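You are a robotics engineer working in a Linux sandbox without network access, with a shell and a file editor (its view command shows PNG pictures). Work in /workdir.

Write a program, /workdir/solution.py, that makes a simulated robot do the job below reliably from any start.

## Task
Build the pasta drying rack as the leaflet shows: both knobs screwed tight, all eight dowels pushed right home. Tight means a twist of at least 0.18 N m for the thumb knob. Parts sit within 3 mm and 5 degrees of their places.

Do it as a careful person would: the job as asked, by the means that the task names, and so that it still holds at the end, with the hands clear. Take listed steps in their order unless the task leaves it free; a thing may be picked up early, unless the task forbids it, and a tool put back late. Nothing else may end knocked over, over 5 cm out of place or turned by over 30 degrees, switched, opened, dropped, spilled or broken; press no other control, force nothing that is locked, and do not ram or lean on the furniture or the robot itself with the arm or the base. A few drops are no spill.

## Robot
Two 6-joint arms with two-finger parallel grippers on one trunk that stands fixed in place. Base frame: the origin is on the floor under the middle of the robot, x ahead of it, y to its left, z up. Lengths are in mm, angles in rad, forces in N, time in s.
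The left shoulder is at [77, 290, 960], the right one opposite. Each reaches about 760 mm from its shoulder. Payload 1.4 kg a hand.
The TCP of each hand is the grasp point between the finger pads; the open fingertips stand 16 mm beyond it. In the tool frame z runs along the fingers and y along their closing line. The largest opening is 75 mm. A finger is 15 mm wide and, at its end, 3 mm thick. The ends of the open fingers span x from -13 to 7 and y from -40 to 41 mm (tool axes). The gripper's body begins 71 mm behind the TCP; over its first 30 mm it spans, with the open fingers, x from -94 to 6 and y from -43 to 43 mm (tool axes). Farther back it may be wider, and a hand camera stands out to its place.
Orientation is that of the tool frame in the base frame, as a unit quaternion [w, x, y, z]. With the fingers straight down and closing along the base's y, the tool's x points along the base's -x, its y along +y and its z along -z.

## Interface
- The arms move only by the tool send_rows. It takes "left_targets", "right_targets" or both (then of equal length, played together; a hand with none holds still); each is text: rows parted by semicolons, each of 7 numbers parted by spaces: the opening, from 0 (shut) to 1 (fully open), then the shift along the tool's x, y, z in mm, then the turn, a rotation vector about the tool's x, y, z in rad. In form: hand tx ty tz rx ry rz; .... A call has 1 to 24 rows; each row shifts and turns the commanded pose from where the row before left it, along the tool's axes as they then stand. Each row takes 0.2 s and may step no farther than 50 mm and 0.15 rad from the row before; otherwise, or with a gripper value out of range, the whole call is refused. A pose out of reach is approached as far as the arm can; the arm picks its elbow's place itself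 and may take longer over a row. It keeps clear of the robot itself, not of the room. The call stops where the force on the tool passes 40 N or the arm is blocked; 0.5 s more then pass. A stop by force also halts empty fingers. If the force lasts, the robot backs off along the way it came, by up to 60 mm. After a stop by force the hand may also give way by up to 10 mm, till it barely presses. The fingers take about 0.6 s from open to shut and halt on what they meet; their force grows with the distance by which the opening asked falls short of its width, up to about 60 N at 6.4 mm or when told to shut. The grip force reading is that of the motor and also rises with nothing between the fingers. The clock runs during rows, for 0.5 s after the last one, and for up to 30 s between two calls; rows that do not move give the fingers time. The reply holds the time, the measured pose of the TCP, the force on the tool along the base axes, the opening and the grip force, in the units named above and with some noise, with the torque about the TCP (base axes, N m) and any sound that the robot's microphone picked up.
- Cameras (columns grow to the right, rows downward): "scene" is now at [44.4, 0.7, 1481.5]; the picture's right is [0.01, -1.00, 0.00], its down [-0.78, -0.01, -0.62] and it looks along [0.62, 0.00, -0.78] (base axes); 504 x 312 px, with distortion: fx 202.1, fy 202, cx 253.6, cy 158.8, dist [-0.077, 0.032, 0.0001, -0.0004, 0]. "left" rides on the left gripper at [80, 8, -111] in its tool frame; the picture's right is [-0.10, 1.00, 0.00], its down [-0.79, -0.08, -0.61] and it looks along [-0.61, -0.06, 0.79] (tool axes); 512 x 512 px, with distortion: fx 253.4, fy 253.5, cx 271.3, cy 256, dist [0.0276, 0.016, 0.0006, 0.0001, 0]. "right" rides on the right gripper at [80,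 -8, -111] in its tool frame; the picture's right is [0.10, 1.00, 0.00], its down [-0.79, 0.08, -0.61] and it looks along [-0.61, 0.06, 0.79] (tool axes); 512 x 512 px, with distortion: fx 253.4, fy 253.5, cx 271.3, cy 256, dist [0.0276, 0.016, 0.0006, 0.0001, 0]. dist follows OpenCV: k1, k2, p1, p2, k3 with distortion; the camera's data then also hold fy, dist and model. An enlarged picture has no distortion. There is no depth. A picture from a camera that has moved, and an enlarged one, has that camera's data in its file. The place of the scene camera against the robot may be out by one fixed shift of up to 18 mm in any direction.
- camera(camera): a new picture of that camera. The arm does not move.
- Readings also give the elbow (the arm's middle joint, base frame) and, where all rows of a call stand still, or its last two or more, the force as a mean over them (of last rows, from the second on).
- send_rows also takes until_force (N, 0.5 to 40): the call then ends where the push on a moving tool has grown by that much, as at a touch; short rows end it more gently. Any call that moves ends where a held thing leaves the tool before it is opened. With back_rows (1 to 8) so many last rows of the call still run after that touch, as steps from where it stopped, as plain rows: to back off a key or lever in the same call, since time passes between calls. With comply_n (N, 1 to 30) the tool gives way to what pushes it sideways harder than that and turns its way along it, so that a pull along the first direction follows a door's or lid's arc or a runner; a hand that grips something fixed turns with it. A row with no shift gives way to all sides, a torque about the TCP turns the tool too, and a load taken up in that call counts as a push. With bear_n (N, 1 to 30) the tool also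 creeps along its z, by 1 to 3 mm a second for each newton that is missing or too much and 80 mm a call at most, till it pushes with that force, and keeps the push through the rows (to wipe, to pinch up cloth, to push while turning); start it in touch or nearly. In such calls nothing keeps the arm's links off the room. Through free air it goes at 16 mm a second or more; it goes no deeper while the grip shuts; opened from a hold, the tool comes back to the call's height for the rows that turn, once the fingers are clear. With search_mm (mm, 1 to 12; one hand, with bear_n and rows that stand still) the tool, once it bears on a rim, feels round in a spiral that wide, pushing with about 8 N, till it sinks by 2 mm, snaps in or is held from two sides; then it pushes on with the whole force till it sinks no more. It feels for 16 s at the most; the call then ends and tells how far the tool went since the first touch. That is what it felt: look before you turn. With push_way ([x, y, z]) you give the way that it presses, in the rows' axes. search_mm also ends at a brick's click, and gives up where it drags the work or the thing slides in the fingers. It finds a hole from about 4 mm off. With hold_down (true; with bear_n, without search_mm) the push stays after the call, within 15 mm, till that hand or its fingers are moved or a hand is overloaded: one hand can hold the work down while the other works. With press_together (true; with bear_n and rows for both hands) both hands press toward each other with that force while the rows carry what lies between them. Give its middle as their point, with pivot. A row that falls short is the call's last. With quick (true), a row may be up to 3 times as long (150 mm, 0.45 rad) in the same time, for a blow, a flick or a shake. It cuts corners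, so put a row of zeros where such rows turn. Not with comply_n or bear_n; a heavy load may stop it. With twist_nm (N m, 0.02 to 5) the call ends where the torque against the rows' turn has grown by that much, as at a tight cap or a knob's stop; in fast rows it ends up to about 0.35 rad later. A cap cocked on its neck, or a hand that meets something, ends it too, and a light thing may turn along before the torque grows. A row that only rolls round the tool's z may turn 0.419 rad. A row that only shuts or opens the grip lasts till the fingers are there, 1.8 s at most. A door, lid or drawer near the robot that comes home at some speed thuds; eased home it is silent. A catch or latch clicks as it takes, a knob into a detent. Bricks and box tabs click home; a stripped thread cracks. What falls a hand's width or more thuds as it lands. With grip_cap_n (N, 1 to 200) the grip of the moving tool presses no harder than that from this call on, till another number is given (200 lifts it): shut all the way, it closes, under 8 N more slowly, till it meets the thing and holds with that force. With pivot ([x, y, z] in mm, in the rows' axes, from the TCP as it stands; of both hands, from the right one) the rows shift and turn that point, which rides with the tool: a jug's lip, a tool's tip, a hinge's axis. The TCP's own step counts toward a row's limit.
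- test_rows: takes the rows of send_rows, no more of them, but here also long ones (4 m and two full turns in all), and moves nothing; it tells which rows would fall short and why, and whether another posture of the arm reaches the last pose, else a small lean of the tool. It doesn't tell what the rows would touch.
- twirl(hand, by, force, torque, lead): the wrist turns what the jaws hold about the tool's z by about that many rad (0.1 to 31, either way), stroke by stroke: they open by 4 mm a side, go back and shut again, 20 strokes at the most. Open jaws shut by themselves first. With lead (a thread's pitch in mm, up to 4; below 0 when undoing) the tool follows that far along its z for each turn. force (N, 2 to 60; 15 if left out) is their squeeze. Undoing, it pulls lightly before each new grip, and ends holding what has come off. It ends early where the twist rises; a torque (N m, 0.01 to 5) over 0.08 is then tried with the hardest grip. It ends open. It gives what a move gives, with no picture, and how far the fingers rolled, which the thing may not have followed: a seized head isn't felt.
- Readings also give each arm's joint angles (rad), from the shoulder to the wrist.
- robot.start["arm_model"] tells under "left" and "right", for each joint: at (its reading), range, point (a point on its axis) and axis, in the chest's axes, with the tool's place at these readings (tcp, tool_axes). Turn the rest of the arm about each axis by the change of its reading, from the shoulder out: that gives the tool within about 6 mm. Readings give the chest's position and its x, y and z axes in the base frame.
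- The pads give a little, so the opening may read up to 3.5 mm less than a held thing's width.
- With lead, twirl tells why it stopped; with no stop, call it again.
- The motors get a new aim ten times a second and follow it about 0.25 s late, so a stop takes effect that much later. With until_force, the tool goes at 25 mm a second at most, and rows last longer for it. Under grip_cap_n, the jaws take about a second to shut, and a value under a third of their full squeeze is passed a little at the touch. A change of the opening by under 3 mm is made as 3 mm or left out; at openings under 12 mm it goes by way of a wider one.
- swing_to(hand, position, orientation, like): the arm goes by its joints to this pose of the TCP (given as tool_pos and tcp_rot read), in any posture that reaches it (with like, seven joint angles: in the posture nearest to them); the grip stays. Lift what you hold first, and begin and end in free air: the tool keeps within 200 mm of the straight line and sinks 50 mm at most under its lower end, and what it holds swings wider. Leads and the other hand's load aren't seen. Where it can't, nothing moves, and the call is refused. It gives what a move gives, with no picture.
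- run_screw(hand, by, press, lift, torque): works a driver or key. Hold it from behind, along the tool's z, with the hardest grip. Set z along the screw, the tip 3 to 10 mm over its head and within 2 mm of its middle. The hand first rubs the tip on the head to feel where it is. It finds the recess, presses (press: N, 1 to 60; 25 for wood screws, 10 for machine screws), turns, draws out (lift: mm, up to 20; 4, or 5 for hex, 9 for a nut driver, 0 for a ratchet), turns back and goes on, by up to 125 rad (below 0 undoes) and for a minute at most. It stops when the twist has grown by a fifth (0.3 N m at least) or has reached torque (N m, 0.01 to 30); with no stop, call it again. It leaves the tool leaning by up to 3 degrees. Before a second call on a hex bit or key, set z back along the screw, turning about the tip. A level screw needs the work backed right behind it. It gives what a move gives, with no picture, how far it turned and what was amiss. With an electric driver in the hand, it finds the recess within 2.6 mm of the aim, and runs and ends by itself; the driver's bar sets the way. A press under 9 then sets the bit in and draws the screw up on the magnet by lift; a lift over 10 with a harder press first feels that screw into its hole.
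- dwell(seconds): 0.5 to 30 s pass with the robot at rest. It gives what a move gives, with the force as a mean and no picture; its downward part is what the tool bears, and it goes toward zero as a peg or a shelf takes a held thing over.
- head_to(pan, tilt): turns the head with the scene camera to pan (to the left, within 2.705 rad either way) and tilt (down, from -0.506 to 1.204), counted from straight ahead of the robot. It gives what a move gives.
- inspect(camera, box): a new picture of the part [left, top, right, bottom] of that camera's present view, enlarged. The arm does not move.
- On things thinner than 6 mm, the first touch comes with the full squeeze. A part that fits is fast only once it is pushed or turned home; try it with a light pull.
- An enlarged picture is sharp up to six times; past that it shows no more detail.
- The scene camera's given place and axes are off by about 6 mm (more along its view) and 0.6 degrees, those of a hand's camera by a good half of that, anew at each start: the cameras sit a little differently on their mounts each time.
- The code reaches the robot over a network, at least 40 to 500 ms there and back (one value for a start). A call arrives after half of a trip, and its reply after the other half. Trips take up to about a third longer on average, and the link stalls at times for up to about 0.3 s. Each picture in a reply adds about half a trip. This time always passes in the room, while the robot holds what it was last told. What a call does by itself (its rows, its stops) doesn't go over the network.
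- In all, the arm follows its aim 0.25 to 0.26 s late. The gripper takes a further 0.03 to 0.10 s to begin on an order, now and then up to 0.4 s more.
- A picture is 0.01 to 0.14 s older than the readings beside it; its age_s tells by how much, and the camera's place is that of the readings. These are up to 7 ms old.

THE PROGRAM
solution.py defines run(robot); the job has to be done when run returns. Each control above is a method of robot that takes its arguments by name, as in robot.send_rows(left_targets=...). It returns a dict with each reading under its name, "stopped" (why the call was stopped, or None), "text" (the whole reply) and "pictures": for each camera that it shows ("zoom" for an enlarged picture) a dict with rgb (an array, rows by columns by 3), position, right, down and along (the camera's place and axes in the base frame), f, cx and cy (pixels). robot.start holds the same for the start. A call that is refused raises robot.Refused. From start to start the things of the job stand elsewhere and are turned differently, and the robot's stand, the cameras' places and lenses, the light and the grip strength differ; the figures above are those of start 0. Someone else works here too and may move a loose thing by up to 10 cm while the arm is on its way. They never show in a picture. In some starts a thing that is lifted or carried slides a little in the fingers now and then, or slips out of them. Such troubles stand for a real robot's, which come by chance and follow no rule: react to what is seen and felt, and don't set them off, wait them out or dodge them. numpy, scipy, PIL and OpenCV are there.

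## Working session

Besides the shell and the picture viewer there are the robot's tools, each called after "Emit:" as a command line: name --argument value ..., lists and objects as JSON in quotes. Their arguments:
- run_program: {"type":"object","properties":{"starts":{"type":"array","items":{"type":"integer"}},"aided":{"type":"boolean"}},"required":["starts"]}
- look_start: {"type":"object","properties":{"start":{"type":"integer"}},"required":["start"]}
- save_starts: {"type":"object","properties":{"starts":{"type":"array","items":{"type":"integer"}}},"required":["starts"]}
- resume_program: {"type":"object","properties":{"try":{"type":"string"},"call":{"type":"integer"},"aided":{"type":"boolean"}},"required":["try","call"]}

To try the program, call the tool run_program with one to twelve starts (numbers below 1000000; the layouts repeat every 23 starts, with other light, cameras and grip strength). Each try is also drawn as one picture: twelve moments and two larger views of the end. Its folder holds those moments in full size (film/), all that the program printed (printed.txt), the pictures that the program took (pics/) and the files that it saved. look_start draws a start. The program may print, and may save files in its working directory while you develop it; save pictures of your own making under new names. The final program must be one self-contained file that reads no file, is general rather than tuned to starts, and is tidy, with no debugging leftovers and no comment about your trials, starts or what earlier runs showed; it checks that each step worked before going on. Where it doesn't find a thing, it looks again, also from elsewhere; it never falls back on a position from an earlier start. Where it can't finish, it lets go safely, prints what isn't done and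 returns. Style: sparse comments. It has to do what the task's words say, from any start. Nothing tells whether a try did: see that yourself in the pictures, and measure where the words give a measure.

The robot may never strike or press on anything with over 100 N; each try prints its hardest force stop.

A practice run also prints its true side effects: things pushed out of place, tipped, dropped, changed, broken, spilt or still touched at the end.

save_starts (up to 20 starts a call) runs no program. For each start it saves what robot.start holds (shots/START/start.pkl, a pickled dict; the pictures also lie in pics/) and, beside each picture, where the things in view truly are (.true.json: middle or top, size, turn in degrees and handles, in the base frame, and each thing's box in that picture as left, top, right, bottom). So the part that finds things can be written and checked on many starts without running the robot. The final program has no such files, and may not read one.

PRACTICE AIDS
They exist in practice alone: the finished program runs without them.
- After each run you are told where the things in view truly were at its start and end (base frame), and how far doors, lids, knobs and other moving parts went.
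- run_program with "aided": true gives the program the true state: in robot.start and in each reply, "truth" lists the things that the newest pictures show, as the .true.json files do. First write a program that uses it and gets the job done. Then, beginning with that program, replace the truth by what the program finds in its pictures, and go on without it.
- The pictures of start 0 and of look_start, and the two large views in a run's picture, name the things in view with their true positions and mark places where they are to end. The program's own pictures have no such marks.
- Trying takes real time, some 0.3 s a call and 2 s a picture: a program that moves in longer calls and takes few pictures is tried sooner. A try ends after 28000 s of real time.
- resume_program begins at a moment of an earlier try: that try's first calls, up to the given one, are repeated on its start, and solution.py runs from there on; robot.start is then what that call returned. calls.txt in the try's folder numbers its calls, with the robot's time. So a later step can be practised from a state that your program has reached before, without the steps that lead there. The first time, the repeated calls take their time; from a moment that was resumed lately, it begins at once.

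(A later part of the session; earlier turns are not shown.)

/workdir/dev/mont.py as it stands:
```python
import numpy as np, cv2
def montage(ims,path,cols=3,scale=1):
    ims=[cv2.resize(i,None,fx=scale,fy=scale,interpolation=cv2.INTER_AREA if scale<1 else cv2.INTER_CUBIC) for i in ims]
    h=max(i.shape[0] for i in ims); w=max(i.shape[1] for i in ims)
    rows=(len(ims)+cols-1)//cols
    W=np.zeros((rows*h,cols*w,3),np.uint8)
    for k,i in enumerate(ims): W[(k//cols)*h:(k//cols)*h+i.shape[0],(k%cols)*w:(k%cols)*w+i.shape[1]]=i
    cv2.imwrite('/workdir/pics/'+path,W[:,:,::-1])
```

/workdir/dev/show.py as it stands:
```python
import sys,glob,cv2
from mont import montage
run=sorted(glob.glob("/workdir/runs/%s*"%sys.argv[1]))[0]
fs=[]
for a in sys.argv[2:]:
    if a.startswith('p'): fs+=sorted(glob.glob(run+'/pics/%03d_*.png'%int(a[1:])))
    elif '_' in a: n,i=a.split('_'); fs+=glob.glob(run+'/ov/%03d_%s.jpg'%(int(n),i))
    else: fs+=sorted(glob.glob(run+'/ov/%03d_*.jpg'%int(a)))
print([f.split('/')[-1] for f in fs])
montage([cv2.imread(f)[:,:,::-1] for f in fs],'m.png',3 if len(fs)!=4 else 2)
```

```bash
cd /workdir/runs; grep -n "STEP" 057_start248/log.txt | head -8; sed -n 105,260p 057_start248/log.txt | grep -v "^  fit" | cut -c1-175 | head -100
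```

```text
129:STEP set_post [] call 80 t 79 real 149
462:STEP recover [] call 389 t 360 real 512
493:STEP set_post [] call 416 t 372 real 532
590:STEP recover [] call 480 t 442 real 617
627:STEP set_post [] call 511 t 457 real 640
721:STEP confirm [] call 578 t 531 real 717
731:STEP set_post [] call 580 t 531 real 719
819:STEP confirm [] call 658 t 609 real 806
  est-true: foot [ 0.6  1.5 -0.1] beam [0.2 2.2 0. ] post [ 1.5  1.5 -0. ] post [ 2.3  1.5 -0. ] dowel [0.4 1.9 0. ] dowel [ 0.7  2.4 -0. ] dowel [0.5 2.2 0. ] dowel [ 0.8  1.
   left [-0.78 -0.46 -0.31] [ 0.19 -0.54  0.42  0.29  0.12 -0.27  1.76 -1.66  0.03  0.23  0.09] sd [3.75 3.35 3.48] [0.16 0.22 0.33 0.32 0.35 0.32 0.11 0.22 0.03 0.19 0.04] ca
   right [ 2.57  0.45 -1.45] [-0.06 -0.79 -0.22  0.75 -0.32  0.4  -1.06 -1.93  0.04  0.48  0.13] sd [3.74 3.35 3.48] [0.14 0.2  0.32 0.27 0.31 0.29 0.1  0.22 0.03 0.17 0.04] c
STEP set_post [] call 80 t 79 real 149
   plan right post [ 594.15 -237.4   751.98] [ -3.   0. 142.] [ 0.82  0.   -0.57] 4
   look dist 37.7 aside [-8.2  1.4 -0. ] doubt 0.34 in hand [119.2  -0.8  93.8] [  -1.1 -132.7    0.1]
   look dist 37.6 aside [-8.1  1.5 -0. ] doubt 0.18 in hand [119.2  -0.8  94. ] [  -0.8 -132.8   -0.1]
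  [99] F0 out 38.0 dist 37.9 aside [ 1.5 -0.6  0. ] ang [ 0.1  0.4 -0.6] trim [0. 0. 0.] [0. 0. 0.] F [-1.7 -2.4 -2. ] w 23.0
  [100] F0 out 36.0 dist 36.7 aside [ 0.5 -0.9  0. ] ang [ 0.  -0.1 -0.2] trim [ 0.5 -0.2  0. ] [ 0.   0.2 -0.2] F [-5.3 -7.2 -3.2] w 23.0
  [101] F0 out 34.0 dist 36.9 aside [ 0.1 -0.8 -0. ] ang [-0.  -0.1 -0.1] trim [ 0.7 -0.5  0. ] [ 0.   0.1 -0.3] F [-1.4 -2.4 -1.1] w 23.0
  [102] F0 out 32.0 dist 35.8 aside [-0.2 -0.3 -0. ] ang [-0.2 -0.1  0.1] trim [ 0.7 -0.8  0. ] [ 0.   0.1 -0.3] F [1.3 1.9 2. ] w 23.0
  [103] F0 out 30.0 dist 33.1 aside [0.5 0.5 0. ] ang [-0.1 -0.2  0.3] trim [ 0.7 -0.9  0. ] [-0.   0.1 -0.3] F [-4.1 -4.7 -0.9] w 23.0
  [104] F0 out 28.0 dist 31.7 aside [0.3 0.2 0. ] ang [-0.2 -0.2  0.2] trim [ 0.8 -0.7  0. ] [-0.1 -0.  -0.2] F [ 0.9 -0.4  1.2] w 23.0
  [105] F0 out 26.0 dist 28.8 aside [-0.1  0.1 -0. ] ang [ 0.  -0.1  0. ] trim [ 0.9 -0.7  0. ] [-0.1 -0.1 -0.1] F [0.  0.5 0.7] w 23.0
  [106] F0 out 24.0 dist 27.3 aside [0.3 0.6 0. ] ang [ 0.1 -0.1  0.1] trim [ 0.9 -0.6  0. ] [-0.1 -0.1 -0.1] F [ 0.1 -0.8  0.7] w 23.0
  [107] F0 out 22.0 dist 25.1 aside [0.5 0.3 0. ] ang [ 0.  -0.1  0.1] trim [ 1.  -0.4  0. ] [-0.1 -0.2 -0.1] F [-4.3 -5.4 -1.7] w 23.0
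   look dist 24.4 aside [-0.1 -0.1 -0. ] doubt 0.15 in hand [119.3  -0.8  94.1] [  -0.5 -132.7   -0.2]
  [112] F0 out 20.8 dist 22.4 aside [-0.3 -0.1 -0. ] ang [-0.2  0.1  0.4] trim [ 1.  -0.5  0. ] [-0.1 -0.2  0. ] F [1.3 1.3 1.1] w 23.0
  [113] F0 out 19.6 dist 21.2 aside [-0.4 -0.2 -0. ] ang [-0.2  0.1  0.3] trim [ 0.9 -0.5  0. ] [-0.1 -0.2  0.1] F [1.  1.6 2.2] w 23.0
  [114] F0 out 18.4 dist 21.3 aside [ 0.2 -0.5 -0. ] ang [-0.1  0.   0.3] trim [ 0.8 -0.5  0. ] [-0.2 -0.1  0.1] F [-0.2  0.3  0.7] w 23.0
  [115] F0 out 17.2 dist 20.0 aside [-0.8  0.9 -0. ] ang [0.1 0.3 0.1] trim [ 0.9 -0.6  0. ] [-0.2 -0.1  0.2] F [0.5 0.2 0.5] w 23.0
  [116] F0 out 15.2 dist 17.9 aside [-0.7  0.8 -0. ] ang [ 0.   0.2 -0.1] trim [ 0.9 -0.6  0. ] [-0.2 -0.1  0.2] F [0.6 1.4 1.3] w 23.0
  [117] F0 out 13.2 dist 17.0 aside [-1.6  1.1 -0. ] ang [ 0.1  0.3 -0. ] trim [ 0.9 -0.6  0. ] [-0.2 -0.1  0.2] F [-3.6 -3.4 -0.4] w 23.0
  [118] F0 out 11.2 dist 16.8 aside [-1.7  1.1 -0. ] ang [ 0.2  0.3 -0.2] trim [ 0.9 -0.6  0. ] [-0.2 -0.1  0.2] F [-0.6 -0.4  2.6] w 23.0
  [119] F0 out 9.2 dist 17.2 aside [-2.4  0.8 -0. ] ang [ 0.1  0.5 -0.2] trim [ 0.9 -0.6  0. ] [-0.2 -0.1  0.2] F [3.3 5.4 3.2] w 23.0
  [120] F0.5 out 14.7 dist 17.1 aside [-2.2  0.1 -0. ] ang [ 0.1  0.6 -0.2] trim [-0.6 -0.1 -0. ] [-0.2 -0.1  0.2] F [-1.2 -2.6  0.2] w 23.0
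  [121] F0.5 out 14.6 dist 17.2 aside [-2.1 -0.2 -0. ] ang [ 0.1  0.7 -0.2] trim [-1.9 -0.1 -0. ] [-0.2 -0.1  0.2] F [2.3 3.3 1.6] w 23.0
  [122] F0.5 out 14.7 dist 17.5 aside [-1.8 -0.4 -0. ] ang [ 0.   0.8 -0. ] trim [-3.2 -0.2 -0. ] [-0.2 -0.1  0.2] F [3.1 3.7 3.1] w 23.0
  [123] F0.5 out 15.0 dist 17.7 aside [-1.3 -0.5 -0. ] ang [-0.   0.8  0.1] trim [-4.3 -0.4 -0. ] [-0.2 -0.1  0.2] F [1.2 1.3 0.4] w 23.0
  [124] F0.5 out 15.2 dist 17.7 aside [-1.4 -0.4 -0. ] ang [-0.   1.   0.1] trim [-5.  -0.7 -0. ] [-0.2 -0.1  0.2] F [3.2 1.9 0.4] w 23.0
  [125] F0.5 out 15.2 dist 17.7 aside [-1.2 -0.2 -0. ] ang [-0.1  1.1  0.3] trim [-5.9 -0.9 -0. ] [-0.2 -0.1  0.2] F [ 2.2  2.  -0.5] w 23.0
  [126] F0.5 out 15.2 dist 17.6 aside [-1.1 -0.1 -0. ] ang [-0.1  1.1  0.3] trim [-6.6 -1.  -0. ] [-0.2 -0.1  0.2] F [2.7 2.1 1. ] w 23.0
  [127] F0 out 16.1 dist 17.6 aside [-1.3 -0.6 -0. ] ang [ 0.2  0.7 -0.4] trim [ 2.  -0.5  0. ] [-0.2 -0.1  0.2] F [-3.7 -3.2 -2. ] w 23.0
   look dist 18.6 aside [ 0.4 -0.4  0. ] doubt 0.15 in hand [119.7  -0.7  92.2] [  -0.3 -132.1   -0.3]
  [132] F0 out 22.3 dist 20.1 aside [-0.7  0.6 -0. ] ang [ 0.3  0.1 -0.1] trim [ 2.  -0.5  0. ] [-0.2 -0.1  0.2] F [-0.5  1.1 -2. ] w 23.0
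  [133] F0 out 33.0 dist 28.2 aside [-0.7  0.2 -0. ] ang [ 0.2  0.1 -0.1] trim [ 0.9 -0.6  0. ] [-0.2 -0.1  0.2] F [ 1.3  1.2 -1. ] w 23.0
  [134] F0 out 31.0 dist 27.9 aside [-0.8  0.3 -0. ] ang [ 0.2  0.1 -0.2] trim [ 0.6 -0.6  0. ] [-0.1 -0.1  0.2] F [ 0.   1.1 -0.3] w 23.0
  [135] F0 out 29.0 dist 27.8 aside [-0.7  0.2 -0. ] ang [ 0.2  0.1 -0.2] trim [ 0.4 -0.4  0. ] [-0.1 -0.1  0.1] F [ 0.2  0.9 -0.4] w 23.0
  [136] F0 out 27.0 dist 26.8 aside [-0.2  0.2 -0. ] ang [ 0.2  0.1 -0.1] trim [ 0.1 -0.4 -0. ] [-0.  -0.1  0.1] F [ 0.8  1.8 -0.4] w 23.0
  [137] F0 out 25.8 dist 26.0 aside [-0.6  0.2 -0. ] ang [ 0.1  0.1 -0.1] trim [ 0.1 -0.3 -0. ] [ 0.  -0.1  0.1] F [ 0.   0.  -0.4] w 23.0
  [138] F0 out 24.6 dist 25.0 aside [-0.4  0.4 -0. ] ang [ 0.1  0.1 -0.1] trim [-0.1 -0.3 -0. ] [ 0.1 -0.   0. ] F [0.6 1.4 0. ] w 23.0
  [139] F0 out 23.4 dist 24.4 aside [-0.   0.7  0. ] ang [ 0.2  0.1 -0.1] trim [-0.1 -0.2 -0. ] [ 0.1 -0.   0. ] F [0.4 1.4 0.2] w 23.0
  [140] F0 out 22.2 dist 23.6 aside [0.1 0.7 0. ] ang [ 0.1  0.1 -0.1] trim [-0.1 -0.  -0. ] [ 0.1 -0.  -0. ] F [ 0.8  0.6 -0.6] w 23.0
  [141] F0 out 21.0 dist 23.5 aside [0.  0.3 0. ] ang [-0.1  0.   0. ] trim [-0.1  0.1 -0. ] [ 0.2  0.  -0. ] F [ 0.8  0.3 -0.1] w 23.0
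  [142] F0 out 19.8 dist 22.7 aside [ 0.3 -0.   0. ] ang [0.  0.  0.1] trim [-0.1  0.2 -0. ] [ 0.1  0.  -0. ] F [-2.3 -1.1  0.4] w 23.0
  [143] F0 out 18.6 dist 21.7 aside [0.3 0.4 0. ] ang [-0.1  0.  -0. ] trim [-0.1  0.2 -0. ] [ 0.1  0.  -0. ] F [0.3 0.7 0.6] w 23.0
  [144] F0 out 17.4 dist 20.5 aside [-0.1  0.6 -0. ] ang [0.  0.  0.1] trim [ 0.   0.3 -0. ] [ 0.1  0.  -0. ] F [-0.5  1.3  1. ] w 23.0
  [145] F0 out 15.4 dist 19.0 aside [0.3 0.1 0. ] ang [-0.1  0.  -0.1] trim [ 0.   0.3 -0. ] [ 0.1  0.  -0. ] F [1.2 0.7 0. ] w 23.0
  [146] F0 out 13.4 dist 18.1 aside [ 0.4 -0.1  0. ] ang [0. 0. 0.] trim [ 0.   0.3 -0. ] [ 0.1  0.  -0. ] F [2.3 1.7 2.1] w 23.0
  [147] F0 out 11.4 dist 18.0 aside [-0.8 -0.3 -0. ] ang [-0.   0.3 -0.2] trim [ 0.   0.3 -0. ] [ 0.1  0.  -0. ] F [0.4 1.6 2.3] w 23.0
  [148] F0.5 out 15.5 dist 18.0 aside [-1.1 -0.2 -0. ] ang [-0.2  0.3  0.2] trim [-0.5  0.1 -0. ] [ 0.1  0.  -0. ] F [-1.  -0.9  0.8] w 23.0
  [149] F0.5 out 15.5 dist 17.8 aside [-1.  -0.4 -0. ] ang [-0.1  0.4 -0.1] trim [-1.1 -0.1 -0. ] [ 0.1  0.  -0. ] F [ 0.  -0.4  0.7] w 23.0
  [150] F0.5 out 15.3 dist 17.8 aside [-1.3 -0.2 -0. ] ang [-0.2  0.4  0. ] trim [-1.7 -0.3 -0. ] [ 0.1  0.  -0. ] F [0.9 1.7 0.8] w 23.0
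  [151] F0.5 out 15.3 dist 17.8 aside [-0.9 -0.4 -0. ] ang [-0.2  0.4  0. ] trim [-2.5 -0.5 -0. ] [ 0.1  0.  -0. ] F [2.6 0.9 1.1] w 23.0
  [152] F0.5 out 15.3 dist 17.8 aside [-0.9 -0.4 -0. ] ang [-0.2  0.4  0. ] trim [-3.  -0.7 -0. ] [ 0.1  0.  -0. ] F [1.9 2.  1.3] w 23.0
  [153] F0.5 out 15.3 dist 17.9 aside [-1.5  0.2 -0. ] ang [-0.2  0.6  0.2] trim [-3.5 -0.9 -0. ] [ 0.1  0.  -0. ] F [-1.7 -2.4 -2.3] w 23.0
  [154] F0.5 out 15.4 dist 18.1 aside [-1.  -0.3 -0. ] ang [-0.3  0.6  0.1] trim [-4.4 -0.8 -0. ] [ 0.1  0.  -0. ] F [0.7 0.3 0.2] w 23.0
  [155] F0 out 16.6 dist 18.3 aside [-1.1 -0.  -0. ] ang [-0.1  0.3 -0.1] trim [1.1 0.6 0. ] [ 0.1  0.  -0. ] F [-2.5 -3.2 -1.7] w 23.0
   look dist 17.9 aside [ 0.2 -0.5 -0. ] doubt 0.15 in hand [120.4  -0.6  91.7] [  -0.2 -131.7   -0.3]
  [160] F0 out 21.9 dist 18.9 aside [-0.6 -0.  -0. ] ang [ 0.1 -0.2 -0.1] trim [1.1 0.6 0. ] [ 0.1  0.  -0. ] F [ 2.6  2.5 -1.1] w 23.0
  [161] F0 out 33.0 dist 30.8 aside [-0.7  0.1 -0. ] ang [ 0.1 -0.2 -0. ] trim [ 0.   0.3 -0. ] [ 0.1  0.  -0. ] F [-1.1 -1.6 -3.7] w 23.0
  [162] F0 out 31.0 dist 30.4 aside [-0.5  0.3 -0. ] ang [ 0.1 -0.2  0. ] trim [-0.2  0.3 -0. ] [ 0.2 -0.  -0. ] F [ 1.6  1.7 -0.4] w 23.0
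  [163] F0 out 29.0 dist 30.0 aside [-0.1  0.3  0. ] ang [ 0.1 -0.2  0.2] trim [-0.4  0.4 -0. ] [ 0.2 -0.1 -0. ] F [0.9 1.6 1. ] w 23.0
  [164] F0 out 27.0 dist 28.1 aside [-0.2 -0.3 -0. ] ang [-0.1 -0.1 -0.1] trim [-0.4  0.5 -0. ] [ 0.2 -0.2  0.1] F [ 1.1  2.1 -0.7] w 23.0
  [165] F0 out 25.0 dist 26.3 aside [ 0.2 -0.2  0. ] ang [-0.1  0.  -0.1] trim [-0.5  0.4 -0. ] [ 0.2 -0.2  0. ] F [ 1.2  0.3 -0.2] w 23.0
  [166] F0 out 23.8 dist 24.4 aside [ 0.  -0.1 -0. ] ang [-0.1  0.   0. ] trim [-0.5  0.4 -0. ] [ 0.2 -0.2  0. ] F [2.1 0.9 0.1] w 23.0
  [167] F0 out 22.6 dist 24.2 aside [ 0.3 -0.3  0. ] ang [-0.1  0.   0. ] trim [-0.5  0.4 -0. ] [ 0.1 -0.2  0. ] F [1.  1.4 0.5] w 23.0
  [168] F0 out 21.4 dist 24.0 aside [ 0.2 -0.6 -0. ] ang [-0.2  0.  -0. ] trim [-0.4  0.3 -0. ] [ 0.1 -0.2  0. ] F [5.  5.  0.1] w 23.0
  [169] F0 out 20.2 dist 23.3 aside [-0.2  0.1 -0. ] ang [-0.1  0.2  0. ] trim [-0.3  0.2 -0. ] [ 0.1 -0.2  0. ] F [ 0.5 -0.6  0.4] w 23.0
  [170] F0 out 19.0 dist 22.1 aside [-0.2 -0.1 -0. ] ang [-0.2  0.2 -0.1] trim [-0.4  0.2 -0. ] [ 0.  -0.2  0. ] F [0.2 0.8 0.2] w 23.0
  [171] F0 out 17.8 dist 21.1 aside [0.1 0.  0. ] ang [-0.1  0.2  0. ] trim [-0.4  0.2 -0. ] [-0.  -0.1 -0. ] F [-0.5  0.2  0.6] w 23.0
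  [172] F0 out 16.6 dist 20.6 aside [0.2 0.  0. ] ang [-0.1  0.2  0. ] trim [-0.4  0.2 -0. ] [-0.  -0.1 -0. ] F [-0.2 -0.3  0.8] w 23.0
  [173] F0 out 15.4 dist 18.9 aside [-0.3 -0.1 -0. ] ang [-0.1  0.2  0.2] trim [-0.4  0.2 -0. ] [-0.1 -0.1  0. ] F [ 1.3 -0.5  0.5] w 23.0
  [174] F0 out 13.4 dist 17.9 aside [-0.2 -0.1 -0. ] ang [-0.1  0.2  0. ] trim [-0.4  0.2 -0. ] [-0.1 -0.1  0. ] F [1.  0.4 1.1] w 23.0
  [175] F0 out 11.4 dist 17.5 aside [-1.4  0.1 -0. ] ang [-0.   0.4  0.1] trim [-0.4  0.2 -0. ] [-0.1 -0.1  0. ] F [-1.  -0.3  1.9] w 23.0
  [176] F0 out 9.4 dist 17.5 aside [-2.8 -0.3 -0. ] ang [-0.2  0.7  0.1] trim [-0.4  0.2 -0. ] [-0.1 -0.1  0. ] F [2.5 1.  2.7] w 23.0
  [177] F0.5 out 15.0 dist 17.7 aside [-2.7 -0.5 -0. ] ang [-0.2  0.7  0.1] trim [-2.1  0.  -0. ] [-0.1 -0.1  0. ] F [ 2.2 -0.1  2.9] w 23.0
  [178] F0.5 out 15.2 dist 18.0 aside [-2.6 -0.5 -0. ] ang [-0.2  0.7  0.2] trim [-3.7 -0.3 -0. ] [-0.1 -0.1  0. ] F [3.2 1.9 0.2] w 23.0
  [179] F0.5 out 15.5 dist 18.0 aside [-1.8 -0.7 -0. ] ang [-0.3  0.8  0.4] trim [-5.3 -0.6 -0. ] [-0.1 -0.1  0. ] F [3.3 3.  0. ] w 23.0
  [180] F0.5 out 15.5 dist 18.1 aside [-1.4 -0.4 -0. ] ang [-0.3  1.   0.5] trim [-6.4 -1.  -0. ] [-0.1 -0.1  0. ] F [2.7 1.3 0.2] w 23.0
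  [181] F0.5 out 15.6 dist 18.2 aside [-1.  -0.4 -0. ] ang [-0.4  0.9  0.6] trim [-7.2 -1.3 -0. ] [-0.1 -0.1  0. ] F [3.4 1.6 0.5] w 23.0
  [182] F0.5 out 15.7 dist 18.2 aside [-0.8 -0.4 -0. ] ang [-0.4  0.9  0.6] trim [-7.8 -1.5 -0. ] [-0.1 -0.1  0. ] F [ 4.1  2.1 -0.4] w 23.0
  [183] F0.5 out 15.7 dist 18.3 aside [-0.7 -0.6 -0. ] ang [-0.5  0.9  0.5] trim [-8.3 -1.8 -0. ] [-0.1 -0.1  0. ] F [2.8 2.2 0.8] w 23.0
  [184] F0 out 16.8 dist 18.6 aside [-1.  -0.2 -0. ] ang [0.2 0.4 0. ] trim [0.4 0.8 0. ] [-0.1 -0.1  0. ] F [-1.9 -2.2 -0.9] w 23.0
   look dist 18.3 aside [ 0.2 -0.4 -0. ] doubt 0.15 in hand [120.8  -0.5  91.4] [  -0.2 -131.5   -0.3]
  [189] F0 out 22.2 dist 21.8 aside [0.5 0.4 0. ] ang [0.3 0.3 0.1] trim [0.4 0.8 0. ] [-0.1 -0.1  0. ] F [-2.4 -2.2 -1.5] w 23.0
  [190] F0 out 33.0 dist 28.2 aside [0.6 1.1 0. ] ang [0.6 0.  0.1] trim [-0.4  0.2 -0. ] [-0.1 -0.1  0. ] F [-1.3 -0.8 -3.3] w 23.0
  [191] F0 out 31.0 dist 28.6 aside [0.7 0.6 0. ] ang [0.5 0.  0. ] trim [-0.2  0.6 -0. ] [ 0.1 -0.   0. ] F [ 1.2  1.6 -0.6] w 23.0
  [192] F0 out 29.0 dist 26.7 aside [ 2.  -0.9  0. ] ang [ 0.1 -0.4 -0.3] trim [0.1 0.8 0. ] [ 0.3 -0.   0.1] F [3.7 5.  1. ] w 23.0
  [193] F0 out 27.8 dist 25.6 aside [1.2 0.3 0. ] ang [ 0.1 -0.4 -0.2] trim [0.5 0.6 0. ] [ 0.3 -0.1 -0. ] F [ 0.5  1.4 -0.4] w 23.0
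  [194] F0 out 26.6 dist 25.1 aside [0.7 0.5 0. ] ang [ 0.1 -0.3 -0.1] trim [0.8 0.7 0. ] [ 0.4 -0.2 -0.1] F [ 1.   2.5 -0.6] w 23.0
  [195] F0 out 25.4 dist 23.9 aside [0.8 0.4 0. ] ang [-0.1 -0.3 -0.1] trim [0.9 0.8 0. ] [ 0.4 -0.3 -0.1] F [ 0.8  1.9 -2. ] w 23.0
  [196] F0 out 24.2 dist 23.5 aside [0.9 0.3 0. ] ang [-0.1 -0.3 -0. ] trim [1.1 0.9 0. ] [ 0.4 -0.3 -0.1] F [ 2.   2.2 -0.7] w 23.0
  [197] F0 out 23.0 dist 21.0 aside [0.1 0.6 0. ] ang [-0.1  0.   0. ] trim [1.3 0.9 0. ] [ 0.3 -0.4 -0.1] F [2.9 4.1 0.3] w 23.0
  [198] F0 out 21.8 dist 20.6 aside [ 0.2 -0.1  0. ] ang [-0.3  0.   0. ] trim [1.3 1.1 0. ] [ 0.3 -0.4 -0.1] F [3.8 6.4 1.1] w 23.0
  [199] F0 out 20.6 dist 20.0 aside [ 0.9 -0.2  0. ] ang [-0.2  0.  -0. ] trim [1.4 1.  0. ] [ 0.3 -0.4 -0.1] F [ 0.6 -0.3 -0.2] w 23.0
  [200] F0 out 18.6 dist 18.1 aside [0.9 0.1 0. ] ang [-0.2  0.   0.1] trim [1.4 1.  0. ] [ 0.3 -0.4 -0.1] F [-5.7 -7.7 -1.9] w 23.0
  [201] F0 out 16.6 dist 18.2 aside [1.  0.2 0. ] ang [-0.1 -0.   0. ] trim [1.4 1.  0. ] [ 0.3 -0.4 -0.1] F [-0.3 -0.3 -0.6] w 23.0
  [202] F0 out 14.6 dist 17.6 aside [1.  0.4 0. ] ang [-0.1 -0.   0. ] trim [1.4 1.  0. ] [ 0.3 -0.4 -0.1] F [0.5 0.5 1.4] w 23.0
  [203] F0 out 12.6 dist 17.5 aside [1.1 0.5 0. ] ang [-0.1 -0.1  0. ] trim [1.4 1.  0. ] [ 0.3 -0.4 -0.1] F [-0.5  0.5  1.5] w 23.0
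```

```bash
cd /workdir; sed -n 129,590p runs/057_start248/log.txt | grep "look dist\|plan\|STEP\|fit.*fo" | cut -c1-175 | awk '/fit/{l=$0;next}{if(l)print l;l="";print}' | head -70; python3 dev/show.py 057_start248 176 178
```

```text
STEP set_post [] call 80 t 79 real 149
   plan right post [ 594.15 -237.4   751.98] [ -3.   0. 142.] [ 0.82  0.   -0.57] 4
  fit115 [94] s4+r1+l2 t=106 (3.7s) s=1.2 fo:0.96/138
   look dist 37.7 aside [-8.2  1.4 -0. ] doubt 0.34 in hand [119.2  -0.8  93.8] [  -1.1 -132.7    0.1]
  fit121 [98] s5+r1+r3+l4 t=106 (3.3s) s=0.9 fo:0.92/383
   look dist 37.6 aside [-8.1  1.5 -0. ] doubt 0.18 in hand [119.2  -0.8  94. ] [  -0.8 -132.8   -0.1]
  fit126 [111] s5+r1+r4+l4 t=120 (0.2s) s=0.9 fo:0.89/342
   look dist 24.4 aside [-0.1 -0.1 -0. ] doubt 0.15 in hand [119.3  -0.8  94.1] [  -0.5 -132.7   -0.2]
  fit131 [131] s5+r1+r4+l4 t=136 (1.3s) s=1.0 fo:0.92/325
   look dist 18.6 aside [ 0.4 -0.4  0. ] doubt 0.15 in hand [119.7  -0.7  92.2] [  -0.3 -132.1   -0.3]
  fit136 [159] s5+r1+r4+l4 t=161 (1.4s) s=1.3 fo:0.95/348
   look dist 17.9 aside [ 0.2 -0.5 -0. ] doubt 0.15 in hand [120.4  -0.6  91.7] [  -0.2 -131.7   -0.3]
  fit141 [188] s5+r1+r4+l4 t=186 (0.5s) s=1.0 fo:0.94/342
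   look dist 18.3 aside [ 0.2 -0.4 -0. ] doubt 0.15 in hand [120.8  -0.5  91.4] [  -0.2 -131.5   -0.3]
  fit146 [216] s5+r1+r4+l4 t=209 (0.6s) s=1.0 fo:0.93/348
   look dist 18.0 aside [-0.3 -0.5 -0. ] doubt 0.16 in hand [121.9  -0.5  89.5] [  -0.2 -130.5   -0.3]
  fit151 [245] s5+r1+r4+l4 t=235 (1.2s) s=0.6 fo:0.94/345
   look dist 18.0 aside [-0.2 -0.  -0. ] doubt 0.15 in hand [122.4  -0.4  89. ] [  -0.2 -130.3   -0.2]
  fit156 [274] s5+r1+r4+l4 t=260 (0.7s) s=0.6 fo:0.93/343
   look dist 18.2 aside [ 0.2 -0.4 -0. ] doubt 0.15 in hand [123.   -0.4  88.3] [  -0.2 -130.    -0.2]
  fit161 [302] s5+r1+r4+l4 t=284 (0.4s) s=0.4 fo:0.92/351
   look dist 18.0 aside [-0.4 -0.3 -0. ] doubt 0.15 in hand [124.3  -0.4  86.5] [  -0.1 -129.2   -0.2]
  fit166 [330] s5+r1+r4+l4 t=307 (1.2s) s=0.7 fo:0.93/340
   look dist 18.4 aside [ 0.1 -0.1 -0. ] doubt 0.15 in hand [124.3  -0.3  86.4] [  -0.1 -129.1   -0.2]
  fit171 [359] s5+r1+r4+l4 t=332 (0.6s) s=0.8 fo:0.93/357
   look dist 17.7 aside [-0.3 -0.5 -0. ] doubt 0.15 in hand [125.   -0.4  85.6] [  -0.1 -128.7   -0.2]
  fit176 [388] s5+r1+r4+l4 t=356 (0.9s) s=1.0 fo:0.94/344
   look dist 17.9 aside [-0.   0.3  0. ] doubt 0.15 in hand [124.9  -0.1  85.7] [  -0.  -128.7   -0.1]
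STEP recover [] call 389 t 360 real 512
  fit180 [404] s4 t=372 (0.2s) s=0.5 fo:1.00/119
STEP set_post [] call 416 t 372 real 532
   plan right post [ 184.67 -496.98  876.64] [ 11.3   -0.11 151.05] [ 0.78  0.   -0.63] 4
  fit207 [421] s4+r1+l2 t=385 (0.5s) s=0.6 fo:0.95/147
   look dist 29.0 aside [2.  3.1 0. ] doubt 0.25 in hand [138.3   0.2  96.5] [  -0.5 -128.8    0.3]
  fit213 [424] s5+r1+l4 t=385 (0.4s) s=1.0 fo:0.87/282
   look dist 29.0 aside [2. 3. 0.] doubt 0.19 in hand [138.3   0.2  96.5] [  -0.4 -128.9    0.3]
  fit218 [435] s5+r1+l4 t=396 (0.3s) s=0.9 fo:0.88/270
   look dist 26.7 aside [-0.  -0.7 -0. ] doubt 0.21 in hand [138.4   0.2  96.3] [  -0.4 -128.8    0.3]
  fit223 [449] s5+r1+l4 t=407 (0.9s) s=1.4 fo:0.95/293
   look dist 13.1 aside [-0.1 -0.4 -0. ] doubt 0.20 in hand [138.3   0.2  96.2] [  -0.3 -128.8    0.3]
  fit228 [460] s5+r1+l5 t=417 (0.9s) s=0.7 fo:0.96/307
   look dist 0.8 aside [ 0.1 -0.5 -0. ] doubt 0.20 in hand [139.    0.1  95.1] [  -0.3 -128.4    0.2]
  fit235 [466] s5+r1 t=425 (0.2s) s=1.9 fo:1.00/89
   look dist 2.1 aside [-3. -1.  0.] doubt 1.30 in hand [132.    0.3 103.9] [  -0.3 -132.5    0.3]
  fit241 [472] s5+r1 t=431 (0.3s) s=0.7 fo:1.00/96
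   look dist 1.2 aside [-1.8 -0.6  0. ] doubt 0.57 in hand [131.9   0.2 104. ] [  -0.2 -132.5    0.3]
  fit246 [480] s5+r1 t=442 (0.1s) s=1.0 fo:0.98/95
   look dist 1.3 aside [-4.7 -1.1 -0. ] doubt 0.65 in hand [132.9   0.1 102.7] [  -0.1 -131.9    0.2]
STEP recover [] call 480 t 442 real 617
['176_0.jpg', '176_1.jpg', '176_2.jpg', '176_3.jpg', '178_0.jpg', '178_1.jpg', '178_2.jpg', '178_3.jpg']
```

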